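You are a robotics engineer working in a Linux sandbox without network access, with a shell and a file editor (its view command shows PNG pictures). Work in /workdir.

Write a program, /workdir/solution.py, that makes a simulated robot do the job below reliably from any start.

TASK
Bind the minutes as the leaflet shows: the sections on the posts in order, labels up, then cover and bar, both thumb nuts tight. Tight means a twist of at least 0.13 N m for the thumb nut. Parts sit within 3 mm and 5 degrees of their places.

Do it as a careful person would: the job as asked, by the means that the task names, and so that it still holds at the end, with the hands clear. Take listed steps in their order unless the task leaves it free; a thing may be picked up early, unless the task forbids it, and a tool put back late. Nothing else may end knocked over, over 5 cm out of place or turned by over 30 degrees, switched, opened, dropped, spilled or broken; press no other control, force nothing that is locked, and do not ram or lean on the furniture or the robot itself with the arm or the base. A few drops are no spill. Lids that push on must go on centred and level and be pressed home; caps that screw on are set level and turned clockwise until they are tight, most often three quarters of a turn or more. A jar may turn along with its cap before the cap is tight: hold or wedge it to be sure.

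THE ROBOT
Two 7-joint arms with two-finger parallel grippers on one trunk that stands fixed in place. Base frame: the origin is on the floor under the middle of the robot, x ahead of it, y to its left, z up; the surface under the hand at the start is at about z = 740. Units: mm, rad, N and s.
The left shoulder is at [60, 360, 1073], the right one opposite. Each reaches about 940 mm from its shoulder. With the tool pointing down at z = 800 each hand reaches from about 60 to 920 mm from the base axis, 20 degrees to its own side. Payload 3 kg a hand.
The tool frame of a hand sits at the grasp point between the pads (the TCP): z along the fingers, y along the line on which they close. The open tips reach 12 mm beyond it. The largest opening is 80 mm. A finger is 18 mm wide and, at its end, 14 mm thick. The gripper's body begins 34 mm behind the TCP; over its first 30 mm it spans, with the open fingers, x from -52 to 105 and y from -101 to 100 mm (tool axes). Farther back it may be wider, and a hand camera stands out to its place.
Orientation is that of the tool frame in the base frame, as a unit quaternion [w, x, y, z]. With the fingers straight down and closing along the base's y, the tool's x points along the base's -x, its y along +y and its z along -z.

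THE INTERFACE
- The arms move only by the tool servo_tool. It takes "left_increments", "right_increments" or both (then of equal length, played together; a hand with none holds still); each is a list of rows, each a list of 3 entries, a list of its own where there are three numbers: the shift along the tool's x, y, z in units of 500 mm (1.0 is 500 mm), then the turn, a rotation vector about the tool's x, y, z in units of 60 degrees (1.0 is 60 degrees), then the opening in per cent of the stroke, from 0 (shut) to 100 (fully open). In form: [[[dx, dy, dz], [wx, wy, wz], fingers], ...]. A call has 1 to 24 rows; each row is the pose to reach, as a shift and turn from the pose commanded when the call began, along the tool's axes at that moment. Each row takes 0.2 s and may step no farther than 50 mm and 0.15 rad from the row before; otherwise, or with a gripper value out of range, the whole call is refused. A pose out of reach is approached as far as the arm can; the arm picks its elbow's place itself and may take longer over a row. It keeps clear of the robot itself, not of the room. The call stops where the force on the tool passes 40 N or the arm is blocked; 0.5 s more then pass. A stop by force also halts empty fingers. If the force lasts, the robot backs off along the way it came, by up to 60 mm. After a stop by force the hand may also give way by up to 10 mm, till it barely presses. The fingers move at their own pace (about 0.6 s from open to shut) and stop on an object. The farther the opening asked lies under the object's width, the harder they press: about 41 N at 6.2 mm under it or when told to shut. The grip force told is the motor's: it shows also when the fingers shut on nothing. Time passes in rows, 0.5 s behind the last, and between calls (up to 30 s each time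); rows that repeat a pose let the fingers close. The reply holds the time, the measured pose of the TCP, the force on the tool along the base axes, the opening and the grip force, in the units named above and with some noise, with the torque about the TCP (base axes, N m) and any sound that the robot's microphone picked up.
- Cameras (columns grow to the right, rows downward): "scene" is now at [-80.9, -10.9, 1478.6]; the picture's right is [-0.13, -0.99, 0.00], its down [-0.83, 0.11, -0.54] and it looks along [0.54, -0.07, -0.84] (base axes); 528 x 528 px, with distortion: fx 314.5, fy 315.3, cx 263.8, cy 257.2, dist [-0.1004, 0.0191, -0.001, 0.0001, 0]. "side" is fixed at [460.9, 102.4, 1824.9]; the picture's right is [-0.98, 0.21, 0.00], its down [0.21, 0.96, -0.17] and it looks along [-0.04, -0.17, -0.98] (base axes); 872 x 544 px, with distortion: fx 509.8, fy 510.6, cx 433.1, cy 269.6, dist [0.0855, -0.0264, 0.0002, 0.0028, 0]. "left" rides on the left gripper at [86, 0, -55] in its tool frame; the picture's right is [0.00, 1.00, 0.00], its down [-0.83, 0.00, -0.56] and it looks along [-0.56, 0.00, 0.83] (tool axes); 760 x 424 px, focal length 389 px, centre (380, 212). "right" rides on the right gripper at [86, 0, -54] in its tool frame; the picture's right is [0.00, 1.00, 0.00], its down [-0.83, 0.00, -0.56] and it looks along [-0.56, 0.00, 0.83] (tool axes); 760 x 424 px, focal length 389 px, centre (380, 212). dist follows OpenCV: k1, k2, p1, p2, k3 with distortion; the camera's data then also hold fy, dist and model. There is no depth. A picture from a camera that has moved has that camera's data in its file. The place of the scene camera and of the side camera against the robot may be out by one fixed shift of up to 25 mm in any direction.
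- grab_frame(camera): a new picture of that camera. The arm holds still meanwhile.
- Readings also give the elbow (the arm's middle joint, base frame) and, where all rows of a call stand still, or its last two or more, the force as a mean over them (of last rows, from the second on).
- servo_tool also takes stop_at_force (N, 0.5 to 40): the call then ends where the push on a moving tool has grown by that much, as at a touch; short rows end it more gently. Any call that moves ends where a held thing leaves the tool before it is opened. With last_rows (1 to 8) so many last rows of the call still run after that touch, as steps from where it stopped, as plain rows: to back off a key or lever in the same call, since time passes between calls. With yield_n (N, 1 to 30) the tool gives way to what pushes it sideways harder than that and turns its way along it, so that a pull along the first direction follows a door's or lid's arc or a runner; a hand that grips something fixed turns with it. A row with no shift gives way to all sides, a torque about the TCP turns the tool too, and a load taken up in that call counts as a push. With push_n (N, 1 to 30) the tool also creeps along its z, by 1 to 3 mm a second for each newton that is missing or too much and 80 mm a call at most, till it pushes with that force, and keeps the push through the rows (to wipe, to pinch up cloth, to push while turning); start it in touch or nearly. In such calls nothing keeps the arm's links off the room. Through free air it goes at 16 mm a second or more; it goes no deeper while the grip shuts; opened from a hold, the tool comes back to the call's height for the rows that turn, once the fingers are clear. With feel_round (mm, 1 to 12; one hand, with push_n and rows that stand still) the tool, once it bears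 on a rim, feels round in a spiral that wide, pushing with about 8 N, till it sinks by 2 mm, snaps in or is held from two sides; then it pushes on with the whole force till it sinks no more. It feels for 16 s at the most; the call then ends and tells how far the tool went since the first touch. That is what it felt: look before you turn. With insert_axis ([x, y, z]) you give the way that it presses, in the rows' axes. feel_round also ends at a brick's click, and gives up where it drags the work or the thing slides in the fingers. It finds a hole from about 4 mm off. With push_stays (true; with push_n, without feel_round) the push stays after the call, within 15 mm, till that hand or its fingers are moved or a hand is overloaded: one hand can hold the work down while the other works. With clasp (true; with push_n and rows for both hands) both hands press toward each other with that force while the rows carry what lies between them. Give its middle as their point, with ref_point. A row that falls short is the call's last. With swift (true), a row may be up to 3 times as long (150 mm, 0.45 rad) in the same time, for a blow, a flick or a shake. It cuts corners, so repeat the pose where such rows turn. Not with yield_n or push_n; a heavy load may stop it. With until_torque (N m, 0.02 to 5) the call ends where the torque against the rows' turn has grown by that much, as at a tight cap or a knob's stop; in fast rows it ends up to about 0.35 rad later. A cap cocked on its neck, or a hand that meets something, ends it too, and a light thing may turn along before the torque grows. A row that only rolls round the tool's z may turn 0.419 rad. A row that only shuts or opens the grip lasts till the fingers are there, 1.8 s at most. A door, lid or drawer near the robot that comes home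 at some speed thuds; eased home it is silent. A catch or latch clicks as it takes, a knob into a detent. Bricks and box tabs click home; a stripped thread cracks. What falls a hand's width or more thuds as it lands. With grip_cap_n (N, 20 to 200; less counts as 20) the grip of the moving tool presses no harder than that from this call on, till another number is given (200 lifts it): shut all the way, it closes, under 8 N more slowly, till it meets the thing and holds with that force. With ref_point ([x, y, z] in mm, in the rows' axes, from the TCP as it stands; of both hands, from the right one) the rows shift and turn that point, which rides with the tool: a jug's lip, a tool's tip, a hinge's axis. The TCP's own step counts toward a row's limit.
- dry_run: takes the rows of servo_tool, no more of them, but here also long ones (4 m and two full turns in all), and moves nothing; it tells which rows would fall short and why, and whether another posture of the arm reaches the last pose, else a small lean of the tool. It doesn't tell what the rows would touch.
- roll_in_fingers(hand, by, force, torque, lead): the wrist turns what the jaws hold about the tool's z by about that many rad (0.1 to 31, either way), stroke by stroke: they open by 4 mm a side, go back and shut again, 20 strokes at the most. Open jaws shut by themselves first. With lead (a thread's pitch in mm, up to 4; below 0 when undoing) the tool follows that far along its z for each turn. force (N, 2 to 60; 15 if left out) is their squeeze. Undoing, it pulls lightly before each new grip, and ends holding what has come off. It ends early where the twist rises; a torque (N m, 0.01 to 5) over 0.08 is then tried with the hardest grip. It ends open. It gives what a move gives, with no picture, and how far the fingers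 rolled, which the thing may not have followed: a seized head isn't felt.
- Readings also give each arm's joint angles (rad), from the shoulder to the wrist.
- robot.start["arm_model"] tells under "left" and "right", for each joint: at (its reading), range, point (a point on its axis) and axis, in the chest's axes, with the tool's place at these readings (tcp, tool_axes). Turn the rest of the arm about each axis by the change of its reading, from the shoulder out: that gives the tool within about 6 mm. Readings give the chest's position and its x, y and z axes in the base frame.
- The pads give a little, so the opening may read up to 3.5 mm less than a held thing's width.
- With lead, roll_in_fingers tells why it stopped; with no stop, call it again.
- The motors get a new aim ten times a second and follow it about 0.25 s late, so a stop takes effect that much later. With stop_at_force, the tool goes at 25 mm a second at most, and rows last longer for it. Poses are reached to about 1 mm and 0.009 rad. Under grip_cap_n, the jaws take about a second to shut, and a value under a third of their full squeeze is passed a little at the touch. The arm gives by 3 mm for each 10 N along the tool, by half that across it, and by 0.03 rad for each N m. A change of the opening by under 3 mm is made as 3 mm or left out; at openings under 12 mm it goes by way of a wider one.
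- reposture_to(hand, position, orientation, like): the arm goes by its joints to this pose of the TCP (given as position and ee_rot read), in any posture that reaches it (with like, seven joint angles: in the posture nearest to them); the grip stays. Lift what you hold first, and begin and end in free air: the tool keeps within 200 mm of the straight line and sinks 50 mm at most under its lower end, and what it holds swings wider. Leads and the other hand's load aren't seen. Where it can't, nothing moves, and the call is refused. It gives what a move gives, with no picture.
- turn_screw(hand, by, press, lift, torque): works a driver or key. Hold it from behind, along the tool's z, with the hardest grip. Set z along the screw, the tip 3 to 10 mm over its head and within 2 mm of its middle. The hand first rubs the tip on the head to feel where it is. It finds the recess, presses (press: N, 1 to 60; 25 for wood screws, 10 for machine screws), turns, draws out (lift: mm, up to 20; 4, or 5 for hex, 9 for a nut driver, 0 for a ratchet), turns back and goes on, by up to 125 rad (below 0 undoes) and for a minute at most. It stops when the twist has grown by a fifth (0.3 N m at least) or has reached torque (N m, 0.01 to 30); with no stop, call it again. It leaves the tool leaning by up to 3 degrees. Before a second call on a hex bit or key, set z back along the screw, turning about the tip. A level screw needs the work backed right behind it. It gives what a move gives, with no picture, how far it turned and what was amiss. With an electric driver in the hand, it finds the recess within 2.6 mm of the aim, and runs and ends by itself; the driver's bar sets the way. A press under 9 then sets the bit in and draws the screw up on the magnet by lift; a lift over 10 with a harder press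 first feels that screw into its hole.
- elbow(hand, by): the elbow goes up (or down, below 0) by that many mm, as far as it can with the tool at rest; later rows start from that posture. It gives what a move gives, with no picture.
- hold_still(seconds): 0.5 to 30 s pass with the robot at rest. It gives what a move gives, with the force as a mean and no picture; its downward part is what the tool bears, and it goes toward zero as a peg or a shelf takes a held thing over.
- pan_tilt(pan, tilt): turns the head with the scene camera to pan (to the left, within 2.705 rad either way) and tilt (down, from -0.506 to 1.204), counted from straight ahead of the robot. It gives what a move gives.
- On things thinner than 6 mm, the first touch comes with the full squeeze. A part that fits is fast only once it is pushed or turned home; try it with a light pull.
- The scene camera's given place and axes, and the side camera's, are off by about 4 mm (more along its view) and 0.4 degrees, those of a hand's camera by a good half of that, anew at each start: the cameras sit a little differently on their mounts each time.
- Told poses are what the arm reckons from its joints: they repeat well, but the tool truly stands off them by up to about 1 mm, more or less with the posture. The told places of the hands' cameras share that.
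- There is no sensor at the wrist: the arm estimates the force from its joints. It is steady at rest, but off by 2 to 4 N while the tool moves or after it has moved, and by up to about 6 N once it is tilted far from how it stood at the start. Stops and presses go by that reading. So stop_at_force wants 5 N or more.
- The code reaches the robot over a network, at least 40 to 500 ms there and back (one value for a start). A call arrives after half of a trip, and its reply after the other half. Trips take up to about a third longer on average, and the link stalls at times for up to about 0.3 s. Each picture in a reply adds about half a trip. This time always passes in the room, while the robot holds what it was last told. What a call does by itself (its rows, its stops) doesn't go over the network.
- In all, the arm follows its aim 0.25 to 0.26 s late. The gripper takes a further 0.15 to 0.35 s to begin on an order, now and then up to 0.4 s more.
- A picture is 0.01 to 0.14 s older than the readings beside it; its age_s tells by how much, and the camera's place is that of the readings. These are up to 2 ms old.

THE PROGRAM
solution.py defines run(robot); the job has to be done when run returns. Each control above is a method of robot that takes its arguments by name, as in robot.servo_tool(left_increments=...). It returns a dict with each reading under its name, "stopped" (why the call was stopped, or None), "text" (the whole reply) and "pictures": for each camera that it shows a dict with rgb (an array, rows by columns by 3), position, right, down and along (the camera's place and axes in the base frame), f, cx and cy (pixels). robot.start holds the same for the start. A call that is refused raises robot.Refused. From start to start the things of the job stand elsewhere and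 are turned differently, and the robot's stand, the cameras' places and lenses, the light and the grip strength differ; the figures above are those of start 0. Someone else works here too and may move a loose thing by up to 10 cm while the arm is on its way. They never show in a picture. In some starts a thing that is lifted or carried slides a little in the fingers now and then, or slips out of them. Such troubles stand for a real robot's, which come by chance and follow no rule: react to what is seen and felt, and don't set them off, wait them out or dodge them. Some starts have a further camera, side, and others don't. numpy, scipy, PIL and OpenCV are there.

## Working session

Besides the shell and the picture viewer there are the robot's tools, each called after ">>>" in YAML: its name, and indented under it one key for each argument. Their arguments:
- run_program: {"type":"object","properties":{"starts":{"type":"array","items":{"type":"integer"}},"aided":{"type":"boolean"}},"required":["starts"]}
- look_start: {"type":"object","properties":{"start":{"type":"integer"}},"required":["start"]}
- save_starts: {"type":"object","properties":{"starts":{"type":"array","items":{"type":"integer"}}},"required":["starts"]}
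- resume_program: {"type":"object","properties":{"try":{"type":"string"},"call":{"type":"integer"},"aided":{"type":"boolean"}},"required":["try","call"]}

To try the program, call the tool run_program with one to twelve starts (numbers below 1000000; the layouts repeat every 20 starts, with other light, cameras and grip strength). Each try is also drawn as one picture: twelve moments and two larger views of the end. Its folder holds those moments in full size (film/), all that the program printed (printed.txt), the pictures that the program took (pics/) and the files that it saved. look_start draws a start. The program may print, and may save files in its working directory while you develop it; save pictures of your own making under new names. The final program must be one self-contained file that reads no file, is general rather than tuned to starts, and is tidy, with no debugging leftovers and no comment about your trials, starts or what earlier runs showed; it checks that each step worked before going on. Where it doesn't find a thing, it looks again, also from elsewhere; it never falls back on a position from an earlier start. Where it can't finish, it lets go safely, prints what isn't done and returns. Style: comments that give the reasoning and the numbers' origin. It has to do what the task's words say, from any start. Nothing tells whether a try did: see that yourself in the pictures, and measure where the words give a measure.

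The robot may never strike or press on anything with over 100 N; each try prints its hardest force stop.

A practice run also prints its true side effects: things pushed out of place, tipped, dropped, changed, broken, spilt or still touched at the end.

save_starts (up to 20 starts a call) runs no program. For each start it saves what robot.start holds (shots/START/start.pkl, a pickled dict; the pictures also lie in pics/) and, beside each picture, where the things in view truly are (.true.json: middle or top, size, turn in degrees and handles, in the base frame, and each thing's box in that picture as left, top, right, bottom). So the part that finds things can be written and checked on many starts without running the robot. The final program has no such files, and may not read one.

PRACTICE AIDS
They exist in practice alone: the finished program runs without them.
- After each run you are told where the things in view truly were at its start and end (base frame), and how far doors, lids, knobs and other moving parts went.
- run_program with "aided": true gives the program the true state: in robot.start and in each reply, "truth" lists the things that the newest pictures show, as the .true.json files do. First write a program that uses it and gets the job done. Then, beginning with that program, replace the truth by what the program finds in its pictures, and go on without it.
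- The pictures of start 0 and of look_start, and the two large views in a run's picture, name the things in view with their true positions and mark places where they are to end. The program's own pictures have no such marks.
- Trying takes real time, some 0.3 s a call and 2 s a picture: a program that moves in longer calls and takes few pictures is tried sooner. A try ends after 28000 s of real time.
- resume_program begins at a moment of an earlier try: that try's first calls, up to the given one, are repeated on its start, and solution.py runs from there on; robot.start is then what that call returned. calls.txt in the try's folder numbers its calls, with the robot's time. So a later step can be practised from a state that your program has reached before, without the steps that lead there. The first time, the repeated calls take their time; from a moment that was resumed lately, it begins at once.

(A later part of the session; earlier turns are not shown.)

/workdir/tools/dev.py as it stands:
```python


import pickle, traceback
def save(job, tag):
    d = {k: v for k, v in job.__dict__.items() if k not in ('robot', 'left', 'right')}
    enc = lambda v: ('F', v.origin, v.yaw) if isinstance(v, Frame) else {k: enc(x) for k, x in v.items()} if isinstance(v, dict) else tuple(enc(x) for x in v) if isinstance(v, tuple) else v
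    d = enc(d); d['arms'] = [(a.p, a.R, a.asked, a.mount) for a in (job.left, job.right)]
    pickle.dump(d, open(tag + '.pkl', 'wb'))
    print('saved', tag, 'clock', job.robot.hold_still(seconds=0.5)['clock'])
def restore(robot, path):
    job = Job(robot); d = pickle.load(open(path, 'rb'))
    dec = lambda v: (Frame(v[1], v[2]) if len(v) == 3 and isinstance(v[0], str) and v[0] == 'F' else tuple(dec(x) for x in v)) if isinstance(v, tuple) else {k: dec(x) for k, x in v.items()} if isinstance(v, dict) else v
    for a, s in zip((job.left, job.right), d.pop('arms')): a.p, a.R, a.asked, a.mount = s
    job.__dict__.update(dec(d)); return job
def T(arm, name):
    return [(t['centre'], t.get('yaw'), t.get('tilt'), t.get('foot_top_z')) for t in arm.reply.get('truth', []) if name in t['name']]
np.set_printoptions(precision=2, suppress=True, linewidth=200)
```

```bash
cd /workdir; ls; wc -l src/*.py tools/*.py; cat mk.sh; cat src/a_core.py
```

```text
__pycache__
mk.sh
pics
runs
shots
solution.py
src
start0
tmp
tools
  200 src/a_core.py
   52 src/b_see.py
  187 src/c_find.py
  273 src/d_job.py
   16 tools/al.py
   14 tools/crop.py
   17 tools/dev.py
   16 tools/e1.py
   20 tools/e2.py
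   19 tools/e3.py
   20 tools/e4.py
   28 tools/e5.py
   17 tools/eh.py
   51 tools/lib0.py
   13 tools/mont.py
   17 tools/pk.py
   12 tools/summ.py
   13 tools/t1.py
   11 tools/t2.py
   29 tools/t3.py
    7 tools/t4.py
   23 tools/t5.py
   17 tools/t6.py
   20 tools/t7.py
   13 tools/t8.py
   13 tools/t9.py
    5 tools/x1.py
   27 tools/x2.py
   20 tools/x3.py
   18 tools/x4.py
 1188 total
#!/bin/sh
# usage: mk.sh [experiment]; without one, the final program
cd /workdir
if [ -n "$1" ]; then cat src/[a-y]_*.py tools/dev.py tools/$1.py > solution.py; else cat src/[a-z]_*.py > solution.py; fi
python -m py_compile solution.py
import cv2
import numpy as np
from scipy import ndimage
from scipy.optimize import least_squares, linear_sum_assignment
from scipy.spatial.transform import Rotation

X, Y, Z = np.eye(3)
DOWN = np.diag([-1.0, 1.0, -1.0])   # fingers down, closing along y, camera toward the robot

# Sizes of the kit in mm, as measured from pictures. Heights count from the board's top.
BOARD_Z = 749.0                     # the table's 740 and a 9 mm board; refined from the post tips
PLATE = (216.0, 152.0)              # back and cover: along the spine, across it
PLATE_T, SECTION_T = 3.0, 5.0
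SECTION_LENGTH, SECTION_HEIGHT = 210.0, 150.0
HOLE_TO_EDGE = 138.0                # from the line of the holes to the far edge, in all sheets
POST_TO_SPINE, POST_GAP, POST_H = 14.0, 80.0, 50.0
POST_R, POST_TOP_R, POST_CHAMFER = 2.5, 1.6, 1.4
HOLE_R = 2.8
BAR, BAR_T, BAR_TOP = (180.0, 20.0), 4.0, 16.0
NUT_R, NUT_H, NUT_HOLE_R = 12.0, 14.0, 2.5
SLOT_PITCH, TAB_WIDTH = 39.0, 35.0
LEAFLET_NORMAL = np.array([-0.82, 0.0, 0.57])   # it leans back by 35 degrees
SECTIONS = 6
PAIR = np.array([[-POST_GAP / 2, 0, 0], [POST_GAP / 2, 0, 0]])   # two posts or holes, from their middle


class Trouble(Exception):
    """A step failed in a way that the program cannot mend."""


# ---------------------------------------------------------------- geometry

def rot(axis, degrees):
    return Rotation.from_rotvec(np.radians(degrees) * np.asarray(axis, float)).as_matrix()


def unit(v):
    return np.asarray(v, float) / np.linalg.norm(v)


def angle_between(R0, R1):
    return float(np.linalg.norm(Rotation.from_matrix(R0.T @ R1).as_rotvec()))


class Frame:
    """A level frame: an origin and a turn about the vertical, in degrees."""

    def __init__(self, origin, yaw=0.0):
        self.origin, self.yaw = np.array(origin, float), float(yaw)
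        self.R = rot(Z, yaw)

    def at(self, x, y=0.0, z=0.0):
        return self.origin + self.R @ np.array([x, y, z], float)

    def points(self, local):
        return self.origin + np.asarray(local, float) @ self.R.T

    def local(self, p):
        return (np.asarray(p, float) - self.origin) @ self.R


# ---------------------------------------------------------------- pictures

def tint(rgb):
    """Log of red and of blue over green: a colour apart from its brightness."""
    rgb = np.log(np.asarray(rgb, np.float32) + 4.0)
    return rgb[..., ::2] - rgb[..., 1:2]


class View:
    """One picture with its camera. `mount` corrects the told place (3 mm, 3 rad, camera axes)."""

    def __init__(self, picture, mount=np.zeros(6)):
        self.picture = picture
        self.rgb = np.asarray(picture["rgb"], np.float32)
        self.smooth = cv2.GaussianBlur(self.rgb, (0, 0), 0.6)
        self.red, self.blue = np.moveaxis(tint(self.smooth), -1, 0)
        self.light = self.smooth.mean(-1)
        self.f = np.array([picture["f"], picture.get("fy", picture["f"])], float)
        self.c = np.array([picture["cx"], picture["cy"]], float) - 0.5   # pixel centres
        self.told_axes = np.array([picture[k] for k in ("right", "down", "along")], float).T
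        self.told_position = np.array(picture["position"], float)
        self.set_mount(mount)

    def set_mount(self, mount):
        self.position = self.told_position + self.told_axes @ mount[:3]
        self.axes = self.told_axes @ Rotation.from_rotvec(mount[3:]).as_matrix()

    def project(self, points):
        q = (np.asarray(points, float) - self.position) @ self.axes
        return q[..., :2] / np.maximum(q[..., 2:], 1e-3) * self.f + self.c

    def ray(self, pixels):
        q = (np.asarray(pixels, float) - self.c) / self.f
        return np.concatenate([q, np.ones(q.shape[:-1] + (1,))], -1) @ self.axes.T

    def on_plane(self, pixels, point, normal=Z):
        d = self.ray(pixels)
        return self.position + d * ((point - self.position) @ normal / (d @ normal))[..., None]

    def sample(self, points, image=None):
        """Colours at 3D points (an array of rows by columns); NaN outside the picture."""
        uv = self.project(points).astype(np.float32)
        return cv2.remap(self.rgb if image is None else image, uv[..., 0], uv[..., 1],
                         cv2.INTER_LINEAR, borderValue=(np.nan,) * 4)


# ---------------------------------------------------------------- arms

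CAMERA_AT = np.array([86.0, 0.0, -55.0])                    # in the tool frame
CAMERA_AXES = rot(Y, -34.2) @ rot(Z, 90)                    # right, down, along in the tool frame


def camera_pose(eye, target, right):
    """The tool pose that puts the hand camera at `eye`, looking at `target`."""
    along = unit(np.asarray(target, float) - eye)
    right = unit(right - along * (right @ along))
    R = np.array([right, np.cross(along, right), along]).T @ CAMERA_AXES.T
    return eye - R @ CAMERA_AT, R


class Arm:
    """One arm. Rows count from the commanded pose, so that pose is tracked beside the measured one."""

    def __init__(self, robot, side):
        self.robot, self.side = robot, side
        self.mount = np.zeros(6)
        self.read(robot.start)
        self.sync()
        self.asked = float(np.clip(self.opening, 0, 80))

    def read(self, reply):
        w, x, y, z = reply[self.side + "_ee_rot"]
        self.R_now = Rotation.from_quat([x, y, z, w]).as_matrix()
        self.p_now = np.array(reply[self.side + "_position"], float)
        self.force = np.array(reply[self.side + "_force"], float)
        self.opening = float(reply[self.side + "_opening"])
        self.reply = reply
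        return reply

    def sync(self):
        self.p, self.R = self.p_now.copy(), self.R_now.copy()

    def rows(self, poses, openings):
        return [[(self.R.T @ (p - self.p) / 500).tolist(),
                 (Rotation.from_matrix(self.R.T @ R).as_rotvec() / (np.pi / 3)).tolist(),
                 opening / 0.8] for (p, R), opening in zip(poses, openings)]

    def play(self, poses, openings=None, **options):
        """Runs poses as rows; returns why it stopped, or None."""
        openings = [self.asked] * len(poses) if openings is None else list(openings)
        for i in range(0, len(poses), 24):
            part = poses[i:i + 24]
            rows = self.rows(part, openings[i:i + 24])
            self.read(self.robot.servo_tool(**{self.side + "_increments": rows}, **options))
            self.p, self.R = np.array(part[-1][0], float), part[-1][1]
            self.asked = float(openings[i:i + 24][-1])
            # The arm gives by 3 mm for 10 N; what is beyond that, it could not reach.
            short = np.linalg.norm(self.p_now - self.p) > 3 + 0.3 * np.linalg.norm(self.force)
            if self.reply["stopped"] or short:
                self.sync()
                return self.reply["stopped"] or "fell short"
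        return None

    def steps(self, way, step, turn):
        poses, (p0, R0) = [], (self.p, self.R)
        for p, R in way:
            w = Rotation.from_matrix(R0.T @ R).as_rotvec()
            n = max(1, int(np.ceil(max(np.linalg.norm(p - p0) / step, np.linalg.norm(w) / turn))))
            poses += [(p0 + (p - p0) * k / n, R0 @ Rotation.from_rotvec(w * k / n).as_matrix())
                      for k in range(1, n + 1)]
            p0, R0 = p, R
        return poses

    def follow(self, way, step=40.0, turn=0.13, settle=0, **options):
        """Straight lines through (position, orientation) pairs; `settle` repeats the last row."""
        poses = self.steps(way, step, turn)
        return self.play(poses + poses[-1:] * settle, **options)

    def go(self, p, R=None, **options):
        return self.follow([(np.array(p, float), self.R if R is None else R)], **options)

    def travel(self, p, R, height, **options):
        """Up to `height` if it is lower, over, and down to the pose. It has to get there."""
        top = max(height, p[2])
        way = [(np.r_[self.p[:2], top], self.R)] if self.p[2] < top - 1 else []
        stopped = self.follow(way + [(np.r_[p[:2], top], R), (np.array(p, float), R)], **options)
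        if stopped and self.go(p, R, step=20.0):
            raise Trouble(f"the {self.side} hand did not get to {np.round(p)}: {stopped}")

    def reaches(self, p, R):
        reply = self.robot.dry_run(**{self.side + "_increments": self.rows([(p, R)], [self.asked])})
        return reply

    def fingers(self, opening, rows=2, **options):
        return self.play([(self.p, self.R)] * rows, [opening] * rows, **options)

    def look(self):
        reply = self.robot.grab_frame(camera=self.side)
        return View(reply["pictures"][self.side], self.mount)
```

```bash
cd /workdir; cat src/b_see.py; cat src/c_find.py
```

```text
# ---------------------------------------------------------------- outlines

def circle(centre, radius, axes=np.eye(3), count=48):
    a = np.linspace(0, 2 * np.pi, count, endpoint=False)
    return centre + radius * (np.outer(np.cos(a), axes[:, 0]) + np.outer(np.sin(a), axes[:, 1]))


def outline(view, points, count=72):
    """Evenly spaced pixels round the silhouette of a convex body, and their outward normals."""
    hull = cv2.convexHull(view.project(points).astype(np.float32))[:, 0].astype(float)
    hull = np.vstack([hull, hull[:1]])
    run = np.r_[0, np.cumsum(np.linalg.norm(np.diff(hull, axis=0), axis=1))]
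    s = np.linspace(0, run[-1], count, endpoint=False)
    pixels = np.column_stack([np.interp(s, run, hull[:, k]) for k in (0, 1)])
    along = np.roll(pixels, -1, 0) - np.roll(pixels, 1, 0)
    normals = along[:, ::-1] * [1, -1] / np.linalg.norm(along, axis=1)[:, None]
    return pixels, normals * np.sign(np.sum(normals * (pixels - pixels.mean(0))))


def colours_at(image, pixels):
    flat = np.asarray(pixels, float).reshape(-1, 2)[:, ::-1].T
    found = [ndimage.map_coordinates(image[..., k], flat, order=1, mode="nearest") for k in range(3)]
    return np.stack(found, -1).reshape(np.shape(pixels)[:-1] + (3,))


def outline_score(view, pixels, normals, shifts):
    """How well an outline fits at each shift, from 0 to 1: a step across it, calm just outside."""
    at = pixels + np.asarray(shifts, float)[..., None, :]
    inner, outer, near, far = (colours_at(view.smooth, at + t * normals) for t in (-1.0, 1.0, 3.0, 8.0))
    step, *unrest = (np.linalg.norm(outer - other, axis=-1) for other in (inner, near, far))
    return np.mean(step / (step + 0.8 * sum(unrest) + 8.0), -1)


def fit_outline(view, pixels, normals, reach):
    """The shift in pixels, at most `reach`, that lays an outline on the picture's edges, and its score."""
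    grid = np.stack(np.mgrid[-reach:reach + 1, -reach:reach + 1], -1).reshape(-1, 2).astype(float)
    scores = outline_score(view, pixels, normals, grid)
    shift, score = grid[np.argmax(scores)], float(scores.max())
    # To a fraction of a pixel: along each normal, the edge is where the colour has gone half the
    # way from the outside's. Blur makes things look a little larger or smaller, so the size is free.
    t, fit = np.arange(3.0, -1.6, -0.25), np.r_[shift, 0.0]
    for _ in range(3):
        across = colours_at(view.smooth, pixels[:, None] + fit[:2] + (t + fit[2])[:, None] * normals[:, None])
        change = np.linalg.norm(across - across[:, :3].mean(1, keepdims=True), axis=-1)
        change = np.maximum.accumulate(change, axis=1) + 1e-6 * np.arange(len(t))
        edge = np.array([np.interp(c[-1] / 2, c, t) for c in change])
        trust = change[:, -1] / (change[:, -1] + 12.0)
        fit = fit + least_squares(lambda s: np.r_[trust * (normals @ s[:2] + s[2] - edge), 0.5 * (fit[2] + s[2])],
                                  np.zeros(3), loss="soft_l1", f_scale=0.3).x
    return fit[:2], score


# ---------------------------------------------------------------- finding the parts

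def patches(view, mask, z):
    """The mask's patches laid on the level plane z, each as (frame, length, width, filled share)."""
    mask = cv2.morphologyEx(mask.astype(np.uint8), cv2.MORPH_OPEN, np.ones((3, 3), np.uint8))
    for contour in cv2.findContours(mask, cv2.RETR_EXTERNAL, cv2.CHAIN_APPROX_NONE)[0]:
        if len(contour) < 20 or view.ray(contour[:, 0])[:, 2].max() > -0.2:
            continue
        points = view.on_plane(contour[:, 0], z * Z)[:, :2].astype(np.float32)
        middle, (a, b), yaw = cv2.minAreaRect(points)
        yaw = (yaw + (0 if a >= b else 90) + 90) % 180 - 90
        yield Frame([*middle, z], yaw), max(a, b), min(a, b), cv2.contourArea(points) / max(a * b, 1)


def find_plate(view, z):
    """The navy back (or cover) as a frame at its middle. The blue section has far less red in it."""
    for level in (0.12, 0.05, 0.2, -0.02):
        for frame, length, width, filled in patches(view, (view.blue > level) & (view.red > -0.5), z):
            if abs(length - PLATE[0]) < 12 and abs(width - PLATE[1]) < 12 and filled > 0.85:
                return frame
    return None


def find_bar(view, z):
    """The bar: a grey strip, lighter than the board and less yellow than its wooden rests."""
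    grey = (np.abs(view.red) < 0.25) & (view.blue > -0.25) & (view.blue < 0.12)
    for level in np.median(view.light) * np.array([1.3, 1.15, 1.5, 1.0, 1.8]):
        for frame, length, width, filled in patches(view, grey & (view.light > level), z):
            if abs(length - BAR[0]) < 10 and abs(width - BAR[1]) < 6 and filled > 0.75:
                return frame
    return None


def pixels_per_mm(view, point):
    return view.f[0] / ((point - view.position) @ view.axes[:, 2])


def find_hole(view, centre, reach_mm, radius=HOLE_R, axes=np.eye(3)):
    """The pixel of a round hole's middle, sought round the guess `centre`, and the fit's score."""
    pixels, normals = outline(view, circle(centre, radius, axes), 36)
    shift, score = fit_outline(view, pixels, normals, int(np.ceil(reach_mm * pixels_per_mm(view, centre))))
    return view.project(centre) + shift, score


def find_tip(view, top, reach_mm):
    """The same for the top of a post, by the silhouette of its bright, threaded end."""
    body = np.vstack([circle(top, POST_TOP_R), circle(top - POST_CHAMFER * Z, POST_R),
                      circle(top - 8 * Z, POST_R)])
    pixels, normals = outline(view, body)
    aim = view.project(top)
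    keep = normals @ unit(view.project(top - Z) - aim) < 0.35
    shift, score = fit_outline(view, pixels[keep], normals[keep],
                               int(np.ceil(reach_mm * pixels_per_mm(view, top))))
    return aim + shift, score


def brass(view):
    return (view.blue < -0.55) & (view.red > 0.0) & (view.red < 0.5)


def fit_nut(view, top, reach_mm):
    """The middle of a nut's top face near the guess `top`, or None: a brass disc with a dark hole."""
    for reach in (reach_mm, 1.5):
        pixels, normals = outline(view, np.vstack([circle(top, NUT_R), circle(top - NUT_H * Z, NUT_R)]))
        aim = view.project(top)
        keep = normals @ (view.project(top - Z) - aim) <= 0.02
        hole = outline(view, circle(top, NUT_HOLE_R), 24)
        shift, _ = fit_outline(view, np.vstack([pixels[keep], hole[0]]), np.vstack([normals[keep], hole[1]]),
                               int(np.ceil(reach * pixels_per_mm(view, top))))
        top = view.on_plane(aim + shift, top)
    face = view.sample(circle(top, 0.6 * NUT_R)[None], view.smooth)[0]
    middle = view.sample(circle(top, 0.7)[None], view.smooth)[0]
    is_nut = np.mean(tint(face)[:, 1] < -0.45) > 0.9 and middle.mean() < 0.8 * face.mean()
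    return top if is_nut else None


def find_nuts(view, z):
    """The tops of the nuts that lie flat with their top at height z."""
    found = []
    for frame, length, width, _ in patches(view, brass(view), z):
        if 16 < width < 32 and length < 48:
            top = fit_nut(view, frame.origin, 10.0)
            if top is not None and all(np.linalg.norm(top - other) > NUT_R for other in found):
                found.append(top)
    return found


def fit_pair(view, pixels, middle, axes):
    """Two holes or tips from their pixels. Their known gap gives the distance; they may be turned
    about the z of `axes`. Returns their middle and that turn in degrees."""
    def miss(q):
        return (view.project(q[:3] + PAIR @ (axes @ rot(Z, q[3])).T) - pixels).ravel()
    q = least_squares(miss, np.r_[middle, 0.0]).x
    return q[:3], float(q[3])


# The direction of each colour in the plane of tint(), in degrees; they lie 26 or more apart.
HUES = {"red": -15, "orange": -58, "yellow": -84, "green": -128, "blue": 151, "purple": 48, "navy": 100}


def hue_gaps(red, blue):
    """Degrees between a tint and each of HUES, along the last axis."""
    hue = np.degrees(np.arctan2(blue, red))[..., None]
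    return np.abs((hue - np.array(list(HUES.values())) + 180) % 360 - 180)


def read_leaflet(view, foot):
    """The sections' colours in the leaflet's order, or None. `foot` is a frame on the line before
    which the leaflet stands. Each step draws the new sheet in full colour, the older ones pale."""
    rows, columns = np.indices(view.light.shape)
    pixels = np.dstack([columns, rows])
    behind = foot.local(view.on_plane(pixels, foot.at(0, 0, SECTION_HEIGHT + 15)))[..., 0] > -25
    strength, name = np.hypot(view.red, view.blue), np.argmin(hue_gaps(view.red, view.blue), -1)
    places = []
    for k in range(SECTIONS):
        mask = behind & (name == k) & (strength > 0.3)
        if mask.sum() < 200:
            return None
        mask = ndimage.binary_opening(mask & (strength > 0.7 * np.percentile(strength[mask], 90)))
        labels, count = ndimage.label(mask)
        largest = labels == 1 + np.argmax(np.bincount(labels.ravel(), minlength=2)[1:])
        if count == 0 or largest.sum() < 150:
            return None
        page = view.on_plane(pixels[largest].mean(0), foot.at(40), foot.R @ LEAFLET_NORMAL)
        places.append(foot.local(page)[1:] * [-1, 1])          # to the right and up, for a reader
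    # The six steps fill two rows of three; the page may stand askew, so find the rows' slope first.
    def rows_at(turn):
        turned = np.array(places) @ rot(Z, turn)[:2, :2]
        by_height = np.argsort(-turned[:, 1]).reshape(2, 3)
        spread = np.ptp(turned[by_height, 1], axis=1).max()
        return spread, [k for row in by_height for k in row[np.argsort(turned[row, 0])]]
    spread, order = min(rows_at(turn) for turn in range(-25, 26))
    return [list(HUES)[k] for k in order] if spread < 20 else None


def edge_map(view, frame, reach_x, reach_y, navy=False):
    """How well the top edge of an upright sheet fits at each place of a level frame, from 0 to 1.
    A section shows its white pages there, the cover its navy. Returns ys, xs and the map."""
    length, width = (PLATE[0], PLATE_T) if navy else (SECTION_LENGTH, SECTION_T)
    half = int(length / 4)
    xs = 2.0 * np.arange(-half - reach_x // 2, half + reach_x // 2 + 1)
    ys = 0.5 * np.arange(-2 * reach_y - 20, 2 * reach_y + 21)
    grid = frame.points(np.dstack([*np.meshgrid(xs, ys), np.zeros((len(ys), len(xs)))]))
    level = view.sample(grid, 100 * view.blue if navy else view.smooth.min(-1))
    side = int(width + 3)
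    ridge = np.nan_to_num(np.minimum(level - np.roll(level, side, 0), level - np.roll(level, -side, 0)))
    ridge = np.maximum(ridge, 0) / (np.abs(ridge) + 12.0)
    fit = ndimage.uniform_filter(ndimage.uniform_filter1d(ridge, 3, 0), (int(2 * width) - 3, 2 * half + 1))
    return ys[20:-20], xs[half:-half], fit[20:-20, half:-half]


def find_edge(view, guess, reach_x, reach_y, navy=False):
    """The frame at the middle of one sheet's top edge, and the fit's score."""
    best = None
    for turn in (0.0, -1.0, 1.0):
        frame = Frame(guess.origin, guess.yaw + turn)
        ys, xs, fit = edge_map(view, frame, reach_x, reach_y, navy)
        i, j = np.unravel_index(np.argmax(fit), fit.shape)
        if best is None or fit[i, j] > best[1] + 0.02:
            best = Frame(frame.at(xs[j], ys[i]), frame.yaw), float(fit[i, j])
    return best


def find_edges(view, guess):
    """The top edges of all sections in the rack, the nearest to the binder first."""
    best = 0.0, []
    for turn in np.arange(-12.0, 12.1, 1.0):
        frame = Frame(guess.origin, guess.yaw + turn)
        ys, xs, fit = edge_map(view, frame, 100, 220)
        profile = fit.max(1)
        peaks = np.flatnonzero((profile == ndimage.maximum_filter1d(profile, 81)) & (profile > 0.3))
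        peaks = np.sort(peaks[np.argsort(-profile[peaks])[:SECTIONS]])[::-1]
        if profile[peaks].sum() > best[0]:
            best = profile[peaks].sum(), [Frame(frame.at(xs[np.argmax(fit[i])], ys[i]), frame.yaw) for i in peaks]
    return best[1]


def face_and_tab(view, edge):
    """From the label's side: the tint of a section's face, and the x of its index tab's middle."""
    xs = np.arange(-100.0, 101.0, 2.0)
    face, above = (view.sample(edge.points([[[x, SECTION_T / 2, z] for x in xs] for z in zs]), view.smooth)
                   for zs in ((-6, -9, -12), (5, 6.5, 8)))
    colour = np.nanmedian(tint(face).reshape(-1, 2), 0)
    gap = np.nan_to_num(np.linalg.norm(tint(above) - colour, axis=-1).mean(0), nan=1.0)
    return colour, xs[np.argmin(ndimage.uniform_filter1d(gap, int(TAB_WIDTH / 2), mode="constant", cval=1.0))]
```

```bash
cd /workdir; cat src/d_job.py; cat tools/dev.py; for i in 1 2 3 4; do echo "#### x$i"; cat tools/x$i.py; done
```

```text
# ---------------------------------------------------------------- the job

HIGH = 1120.0           # a hand at this height clears the leaflet, the tallest thing here
CARRY = 326.0           # over the board: a hanging sheet's foot is then 25 mm over the other tabs
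HOOK_TILT = 35.0        # steeper, a hole's rim slides off the post's flat top
ROOM = 300.0            # from the posts to the rack, for the tilted hand and its wrist
ACROSS = rot(Z, -90) @ DOWN     # fingers down, closing along x, camera on the left


class Job:
    def __init__(self, robot):
        self.robot = robot
        self.left, self.right = Arm(robot, "left"), Arm(robot, "right")
        self.floor = BOARD_Z        # height of the board's top
        self.stack = PLATE_T        # height of what lies on the posts, with the back
        self.posts = None           # frame between the two tips; its y points to the spine
        self.home = None            # where that frame was at first
        self.bar = None             # frame on the bar's top, on its rests
        self.slots = {}             # colour: (frame on the top edge, x of the tab)

    # ------------------------------------------------------------ looking round

    def look_from(self, arm, eye, target, right=Y, height=0.0, **options):
        arm.travel(*camera_pose(np.array(eye, float), target, right), height, **options)
        return arm.look()

    def park(self, arm):
        side = 1.0 if arm is self.left else -1.0
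        arm.travel(np.array([420.0, 430.0 * side, HIGH]), DOWN, HIGH)

    def find_back(self):
        self.park(self.right)
        self.left.fingers(80.0)
        for x, y in ((480, 80), (480, -60), (600, 60), (380, 60), (480, 220)):
            view = self.look_from(self.left, [x - 100, y, self.floor + 480], [x, y, self.floor], height=HIGH)
            plate = find_plate(view, self.floor + PLATE_T)
            if plate is not None:
                self.posts = Frame(plate.at(0, PLATE[1] / 2 - POST_TO_SPINE, POST_H - PLATE_T), plate.yaw)
                return
        raise Trouble("the binder's back is not in sight")

    def tips_in(self, view, reach):
        found = [find_tip(view, top, reach) for top in self.posts.points(PAIR)]
        return np.array([pixel for pixel, _ in found]), min(score for _, score in found)

    def calibrate(self):
        """The left camera sits some mm off its told place, and the posts want half a mm. Seen from
        four sides, the two tips tell both where they are and where the camera is."""
        P, views, pixels = self.posts, [], []
        for p, R in ((P.at(15, 0, 45), P.R @ DOWN), (P.at(0, -15, 45), P.R @ ACROSS),
                     (P.at(-15, 0, 45), P.R @ rot(Z, -150) @ DOWN), self.watch_pose()):
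            self.left.travel(p, R, P.origin[2] + (45 if views else 150), settle=3)
            view = self.left.look()
            tips, score = self.tips_in(view, 8.0)
            if score > 0.5:
                views.append(view)
                pixels.append(tips)
        if len(views) < 3:
            return False

        def miss(q):
            tips = Frame(q[6:9], q[9]).points(PAIR)
            for view in views:
                view.set_mount(q[:6])
            seen = np.ravel([view.project(tips) - at for view, at in zip(views, pixels)])
            # In units of what is to be expected: 0.5 px, and 2.5 mm and 0.004 rad for the mount.
            return np.r_[seen / 0.5, q[:3] / 2.5, q[3:6] / 0.004, (q[8] - BOARD_Z - POST_H) / 2.0]
        fit = least_squares(miss, np.r_[np.zeros(6), P.origin, P.yaw], x_scale="jac")
        print("calibration", fit.x.round(3), np.abs(fit.fun).max().round(1))
        if np.abs(fit.fun).max() > 5:
            return False
        self.left.mount, self.posts = fit.x[:6], Frame(fit.x[6:9], fit.x[9])
        self.floor = fit.x[8] - POST_H
        return True

    def board(self, x, y, z=0.0):
        """A point over the board, counted from the posts' first place."""
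        return self.home.at(x, y, z - POST_H)

    def survey_left(self):
        """Views of the board's left part, where the bar and the nuts lie; each from a new place."""
        for x, y, z in ((-15, 150, 430), (40, 220, 380), (40, 60, 380), (-60, 220, 400), (-60, 30, 430)):
            yield self.look_from(self.left, self.board(x - 70, y, z), self.board(x, y), self.home.R @ Y,
                                 self.floor + 200)

    def find_bar(self):
        for view in self.survey_left():
            self.bar = find_bar(view, self.floor + BAR_TOP)
            if self.bar is not None:
                return view
        raise Trouble("the bar is not in sight")

    def find_nuts(self, count):
        nuts = []
        for view in self.survey_left():
            seen = find_nuts(view, self.floor + NUT_H)
            nuts = seen + [old for old in nuts if all(np.linalg.norm(old - new) > NUT_R for new in seen)]
            if len(nuts) >= count:
                break
        return nuts[:count]

    def read_order(self):
        for x, y, z in ((-85, -50, 410), (-120, 20, 440), (-120, -120, 440), (-160, -50, 480)):
            view = self.look_from(self.left, self.board(x, y, z), self.board(295, y, 150), self.home.R @ Y,
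                                  self.floor + 300)
            order = read_leaflet(view, self.leaflet_foot())
            if order:
                return order
        raise Trouble("the leaflet could not be read")

    def leaflet_foot(self):
        """The leaflet stands behind the board, whose far edge is 125 mm from the binder's middle."""
        return Frame(self.board(140, 0), self.home.yaw)

    def read_rack(self):
        """Which colour stands in which slot. The cover is in the slot that shows no white pages."""
        guess = Frame(self.board(-15, -320, SECTION_HEIGHT), self.home.yaw)
        for x, y in ((-25, 200), (-50, 160), (10, 240), (-25, 100)):
            view = self.look_from(self.right, guess.at(x, y, 255), guess.at(x + 30, y - 190), guess.R @ Y, HIGH)
            edges = find_edges(view, guess)
            if len(edges) < SECTIONS:
                continue
            first = edges[0]
            local = first.local([edge.origin for edge in edges])
            index = np.round(-local[:, 1] / SLOT_PITCH).astype(int)
            if np.abs(local[:, 1] + index * SLOT_PITCH).max() > 8 or index[-1] > SECTIONS:
                continue
            middle = np.median(local[:, 0])
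            edges = [Frame(first.at(middle, y), first.yaw) for y in local[:, 1]]
            colours, tabs = zip(*(face_and_tab(view, edge) for edge in edges))
            gaps = hue_gaps(*np.transpose(colours))[:, :SECTIONS]
            which, names = linear_sum_assignment(np.nan_to_num(gaps, nan=180.0) ** 2)
            print("rack", local[:, :2].round().tolist(), gaps[which, names].round(), tabs)
            if gaps[which, names].max() < 40:
                self.slots = {list(HUES)[n]: (edges[k], tabs[k]) for k, n in zip(which, names)}
                free = min(set(range(SECTIONS + 1)) - set(index))
                self.slots["navy"] = Frame(first.at(middle, -free * SLOT_PITCH, 2), first.yaw), None
                return
        raise Trouble("the sections in the rack could not be told apart")

    # ------------------------------------------------------------ the binder on the board

    def watch_pose(self):
        """From here the left camera looks along the holes of a tilted sheet, clear of the right hand."""
        return camera_pose(self.posts.at(0, 118, 130), self.posts.at(0, -12, 0), self.posts.R @ X)

    def measure_posts(self, reach=4.0):
        """Follows the posts as the loose binder shifts. The tips' gap has to give their known height."""
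        for x, y, more in ((0, 118, 0), (0, 60, 4), (30, 100, 10), (-30, 80, 20)):
            P = self.posts
            view = self.look_from(self.left, P.at(x, y, 130), P.at(x, y - 130 * (y / 118) ** 0.5), P.R @ X,
                                  P.origin[2] + 45, settle=3)
            tips, score = self.tips_in(view, reach + more)
            seen, turn = fit_pair(view, tips, P.origin, P.R)
            print("posts", (seen - P.origin).round(1), round(turn, 2), round(score, 2))
            if score > 0.45 and abs(seen[2] - P.origin[2]) < 1.2:
                self.posts = Frame(view.on_plane(tips, P.origin).mean(0), P.yaw + turn)
                return view
        raise Trouble("the posts are not in sight")

    def push_back(self, distance):
        """The back lies loose. Two fingertips push it by its posts, away from the rack."""
        P, R = self.posts, self.home.R @ ACROSS
        self.left.fingers(POST_GAP - 14.0)          # a fingertip is 14 thick and 18 wide
        self.left.travel(P.at(0, -20, -24), R, P.origin[2] + 45)
        way = self.home.R @ Y
        stopped = self.left.go(P.at(0, -9 - POST_R, -24) + distance * way, step=8.0)
        self.posts = Frame(self.left.p + (9 + POST_R) * way + 24 * Z, self.home.yaw)
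        self.left.follow([(self.left.p - 8 * way, R), (self.left.p - 8 * way + 80 * Z, R)])
        self.left.fingers(80.0)
        self.measure_posts(8.0)

    # ------------------------------------------------------------ sheets

    def pick_sheet(self, colour):
        """Takes a sheet by its top edge, beside the tab. Returns the x of that grip on the sheet."""
        edge, tab = self.slots[colour]
        navy = colour == "navy"
        self.right.fingers(80.0)
        for x, reach_x, reach_y in ((-25, 0, 10), (-25, 110, 14), (20, 110, 18)):
            view = self.look_from(self.right, edge.at(x, 0, 255), edge.at(x + 35), edge.R @ Y, self.floor + CARRY)
            seen, score = find_edge(view, edge, reach_x, reach_y, navy)
            print("edge", edge.local(seen.origin).round(1), round(score, 2))
            if score > 0.4:
                break
        else:
            raise Trouble(f"the {colour} sheet is not in its slot")
        clear = TAB_WIDTH / 2 + 9 + 6           # half a tab, half a finger and a margin
        grip = 0.0 if navy or abs(tab) > clear else tab - np.sign(tab or 1) * clear
        self.right.asked = 22.0                 # the open fingers then fit between the neighbours
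        self.right.travel(seen.at(grip, 0, 35), seen.R @ DOWN, self.floor + CARRY)
        self.right.go(seen.at(grip, 0, -9), step=15.0, settle=1)
        self.right.fingers(0.0, rows=4)
        print("grip", self.right.opening, self.right.force)
        self.right.go(np.r_[self.right.p[:2], self.floor + CARRY], step=25.0)
        return grip

    def see_holes(self, mouth, axes, thickness, reach):
        """The middle between the held sheet's holes, on its underside, and the sheet's turn."""
        view = self.left.look()
        top = mouth + thickness * axes[:, 2]
        found = [find_hole(view, top + axes @ p, reach, axes=axes) for p in PAIR]
        middle, turn = fit_pair(view, np.array([pixel for pixel, _ in found]), top, axes)
        score = min(score for _, score in found)
        print("holes", self.posts.local(middle - thickness * axes[:, 2]).round(1), (middle - top).round(1), round(turn, 2), round(score, 2), self.right.force)
        if score < 0.4 or np.linalg.norm(middle - top) > 2 * reach:
            return None, 0.0
        return middle - thickness * axes[:, 2], turn

    def hook(self, grip, thickness):
        """Sets the holes of the held sheet on the tips, guided by the left camera."""
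        P, hand = self.posts, self.right
        axes = P.R @ rot(X, -HOOK_TILT)             # of the sheet: along the spine, to it, its normal
        R = P.R @ rot(X, 90 - HOOK_TILT) @ DOWN
        lever = axes @ [grip, 9 - HOLE_TO_EDGE, thickness / 2]      # from the holes to the hand
        hand.follow([(np.r_[P.at(grip, -170)[:2], hand.p[2]], hand.R), (P.at(0, -35, 45) + lever, R)])
        reach = 14.0
        for y, z in ((-2, 17), (1, 4), (1, 4), (1, 4)):
            aim = P.at(0, y, z)
            hand.go(aim + lever, R, step=12.0, settle=3)
            mouth, turn = self.see_holes(aim, axes, thickness, reach)
            if mouth is None:
                return False
            level = rot(axes[:, 2], -turn if abs(turn) > 0.3 else 0.0)
            lever, R, reach = level @ (hand.p - mouth), level @ R, 5.0
            if z < 10 and abs(P.local(mouth)[0]) < 1.0 and abs(turn) < 0.6:
                break
        # Down till the rim rests on the tips, then toward the hand till it drops over them.
        hand.follow([(P.at(0, 1, -4.4) + lever, R), (P.at(0, -3.1, -5.4) + lever, R)], step=1.5, settle=1)
        mouth, _ = self.see_holes(P.at(0, -1.8, -2.9), axes, thickness, 3.0)
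        return mouth is not None and (P.origin - mouth) @ axes[:, 2] > 2.0

    def lower(self):
        """Opens the fingers and lets the sheet's far edge down on the lower one. The sheet turns on
        the tips till it is flat enough to slide down the posts; then the finger is drawn away."""
        P, hand = self.posts, self.right
        hand.play([(hand.p, hand.R)] * 8, np.linspace(8, 80, 8))
        x = P.local(hand.p)[0]

        def pose(y, z):
            # The edge rests 15 mm from the fingertip. The hand steepens as it sinks, to stay off the board.
            R = P.R @ rot(X, 90 - np.interp(z, (-27, 11, 40), (55, 46, 38))) @ DOWN
            return P.at(x, y, z) + R @ [0, 41, 3], R
        last = self.stack - POST_H + 23             # the finger's corner hangs 20 mm under that point
        way = [pose(-np.interp(z, (-27, 11, 21, 40), (139.5, 137.5, 136.5, 131)), z)
               for z in np.linspace(40, last, 8)]
        hand.follow(way + [pose(-160, last)], step=4.0, turn=0.03)
        hand.follow([(hand.p + 70 * Z, hand.R), (np.r_[P.at(x, -330)[:2], self.floor + CARRY], P.R @ DOWN)])

    def bind(self, colour):
        thickness = PLATE_T if colour == "navy" else SECTION_T
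        self.left.travel(*self.watch_pose(), 0.0, settle=3)
        grip = self.pick_sheet(colour)
        if not self.hook(grip, thickness):
            raise Trouble(f"the {colour} sheet did not go on the posts")
        self.lower()
        self.stack += thickness
        self.measure_posts()

    def prepare(self):
        self.find_back()
        if not self.calibrate():
            raise Trouble("the posts could not be measured")
        self.home = self.posts
        self.order = self.read_order()
        print(self.order)
        self.find_bar()
        print("nuts", self.find_nuts(2))
        self.read_rack()
        first = max(self.home.local(edge.origin)[1] for edge, _ in self.slots.values())
        self.push_back(min(first + ROOM, self.home.local(self.bar.origin)[1] - 48))


import pickle, traceback
def save(job, tag):
    d = {k: v for k, v in job.__dict__.items() if k not in ('robot', 'left', 'right')}
    enc = lambda v: ('F', v.origin, v.yaw) if isinstance(v, Frame) else {k: enc(x) for k, x in v.items()} if isinstance(v, dict) else tuple(enc(x) for x in v) if isinstance(v, tuple) else v
    d = enc(d); d['arms'] = [(a.p, a.R, a.asked, a.mount) for a in (job.left, job.right)]
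    pickle.dump(d, open(tag + '.pkl', 'wb'))
    print('saved', tag, 'clock', job.robot.hold_still(seconds=0.5)['clock'])
def restore(robot, path):
    job = Job(robot); d = pickle.load(open(path, 'rb'))
    dec = lambda v: (Frame(v[1], v[2]) if len(v) == 3 and isinstance(v[0], str) and v[0] == 'F' else tuple(dec(x) for x in v)) if isinstance(v, tuple) else {k: dec(x) for k, x in v.items()} if isinstance(v, dict) else v
    for a, s in zip((job.left, job.right), d.pop('arms')): a.p, a.R, a.asked, a.mount = s
    job.__dict__.update(dec(d)); return job
def T(arm, name):
    return [(t['centre'], t.get('yaw'), t.get('tilt'), t.get('foot_top_z')) for t in arm.reply.get('truth', []) if name in t['name']]
np.set_printoptions(precision=2, suppress=True, linewidth=200)
#### x1
def run(robot):
    job = Job(robot)
    job.prepare(); save(job, 'prepared')
    for c in job.order + ['navy']:
        print('---', c); job.bind(c); save(job, c)
#### x2
def run(robot):
    job = restore(robot, '/workdir/runs/016_start0/navy.pkl'); L = job.left
    job.park(job.right)
    P = job.posts; R = job.home.R @ ACROSS
    L.travel(P.at(0, 14 + 9 + 8, -16), R, P.origin[2] + 45)
    s = L.go(job.home.at(0, 14 + 9, -16), step=8.0); print(s, L.force, T(L, 'back'))
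    L.follow([(L.p + 8 * Y, R), (L.p + 8 * Y + 80 * Z, R)])
    job.posts = job.home; job.measure_posts(8.0); P = job.posts
    off = np.array([20, 0, 50.])
    def pair(view, F, find, reach):
        f = [find(view, q, reach) for q in F.points(PAIR)]; px = np.array([a for a, b in f])
        mid, turn = fit_pair(view, px, F.origin, F.R); print('pair', (mid - F.origin), turn, [b for a, b in f])
        q = view.on_plane(px, F.origin); d = q[1] - q[0]
        return Frame(q.mean(0), np.degrees(np.arctan2(d[1], d[0])))
    L.travel(P.origin + off, DOWN, 850, settle=3); P = pair(L.look(), P, find_tip, 3); print(P.origin, P.yaw, job.posts.origin)
    B = job.bar
    L.asked = 36.0
    L.travel(B.origin + off, DOWN, 850, settle=3); B = pair(L.look(), B, find_hole, 5); print(B.origin, B.yaw)
    L.go(B.at(0, 0, 30), B.R @ DOWN); L.go(B.at(0, 0, 4.5), step=8, settle=3); print(L.p_now - L.p, L.force)
    L.fingers(0, 4); print(L.opening, L.p_now - L.p, L.force, T(L, 'bar')); g = B.local(L.p_now); g[1] = 0
    L.go(L.p + 70 * Z, step=15); L.look(); print(T(L, 'bar'))
    L.go(P.at(*g) + 30 * Z, P.R @ DOWN); L.go(P.at(*g) + 8 * Z, step=8, settle=3); L.look(); print(L.p_now - L.p, L.force, T(L, 'bar'), T(L, 'back'))
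    s = L.go(P.at(*g) - 5 * Z, step=1.5, settle=1, stop_at_force=8); print(s, L.p_now - L.p, L.force, T(L, 'bar'), T(L, 'back')); L.look()
    L.fingers(36, 3); print(T(L, 'bar'))
    L.go(P.origin + off, DOWN); L.look(); job.posts = P
    job.measure_posts()
    save(job, 'bar')
#### x3
def run(robot):
    job = restore(robot, '/workdir/runs/017_start0/bar.pkl'); L = job.left
    off = np.array([20, 0, 50.]); P = job.posts
    L.fingers(80)
    tip = P.at(-40)
    L.travel(tip + off, DOWN, 850, settle=3); v = L.look(); px, sc = find_tip(v, tip, 3); t2 = v.on_plane(px, tip); print('tip', tip, t2, sc); tip = t2
    nut = np.array([484, 328, job.floor + 14])
    L.asked = 40.
    L.travel(nut + off, DOWN, 850, settle=3); nut = fit_nut(L.look(), nut, 6); print(nut)
    L.go(nut + [0, 0, 25]); L.go(nut + [0, 0, 1.5], step=8, settle=3); L.fingers(0, 4); print(L.opening, L.p_now - L.p, T(L, 'nut'))
    g = L.p_now - nut; g[1] = 0
    L.go(L.p + 80 * Z, step=15); L.look()
    L.go(tip + g + (14 + 25) * Z); L.go(tip + g + (14 + 4) * Z, step=8, settle=3); L.look(); print(L.p_now - L.p, L.force, T(L, 'nut'))
    save(job, 'overpost')
    s = L.go(L.p - 10 * Z, step=1.0, stop_at_force=6); print(s, L.p_now - tip - g, L.force, T(L, 'nut'), T(L, 'back')); L.look()
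    for k in range(5):
        r = L.read(robot.roll_in_fingers(hand='left', by=31, force=15, torque=0.2, lead=0.8)); L.sync()
        print(r['text'][:900], L.p_now - tip - g, T(L, 'nut'), T(L, 'back')); L.look()
        if k == 0: print(r.keys())
        if r['stopped']: break
#### x4
def run(robot):
    L = Arm(robot, 'left'); L.asked = 37.
    R0 = L.R.copy(); p = L.p.copy()
    def turn(a, **o): return L.go(p, R0 @ rot(Z, a), turn=0.13, **o)
    L.fingers(0, 4); turn(-100); L.fingers(37, 3); print(T(L, 'nut')[0][1:])
    for w in (23.0, 22.0, 21.0, 19.5, 0):
        turn(-100); L.fingers(w, 5); g = L.reply['left_grasp_force']; o = []
        for a in (-50, 0, 50, 100, 130):
            turn(a); o.append((T(L, 'nut')[0][1], L.reply['left_moment'][2]))
        print(w, g, L.reply['left_grasp_force'], L.opening, o, T(L, 'back')[0][:2])
        L.fingers(37, 3)
    for w in (37, 0):
        turn(-100); L.fingers(w, 5); m = []
        for a in range(-90, 130, 8):
            turn(a); m.append(L.reply['left_moment'][2])
        print(w, np.array(m), np.mean(m), T(L, 'nut')[0][1], T(L, 'back')[0][:2], L.reply['text'].split('\n')[-1])
    print([robot.hold_still(seconds=0.5)['left_moment'][2] for _ in range(8)])
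    L.fingers(37, 3); print(L.reply['left_moment'][2])
```

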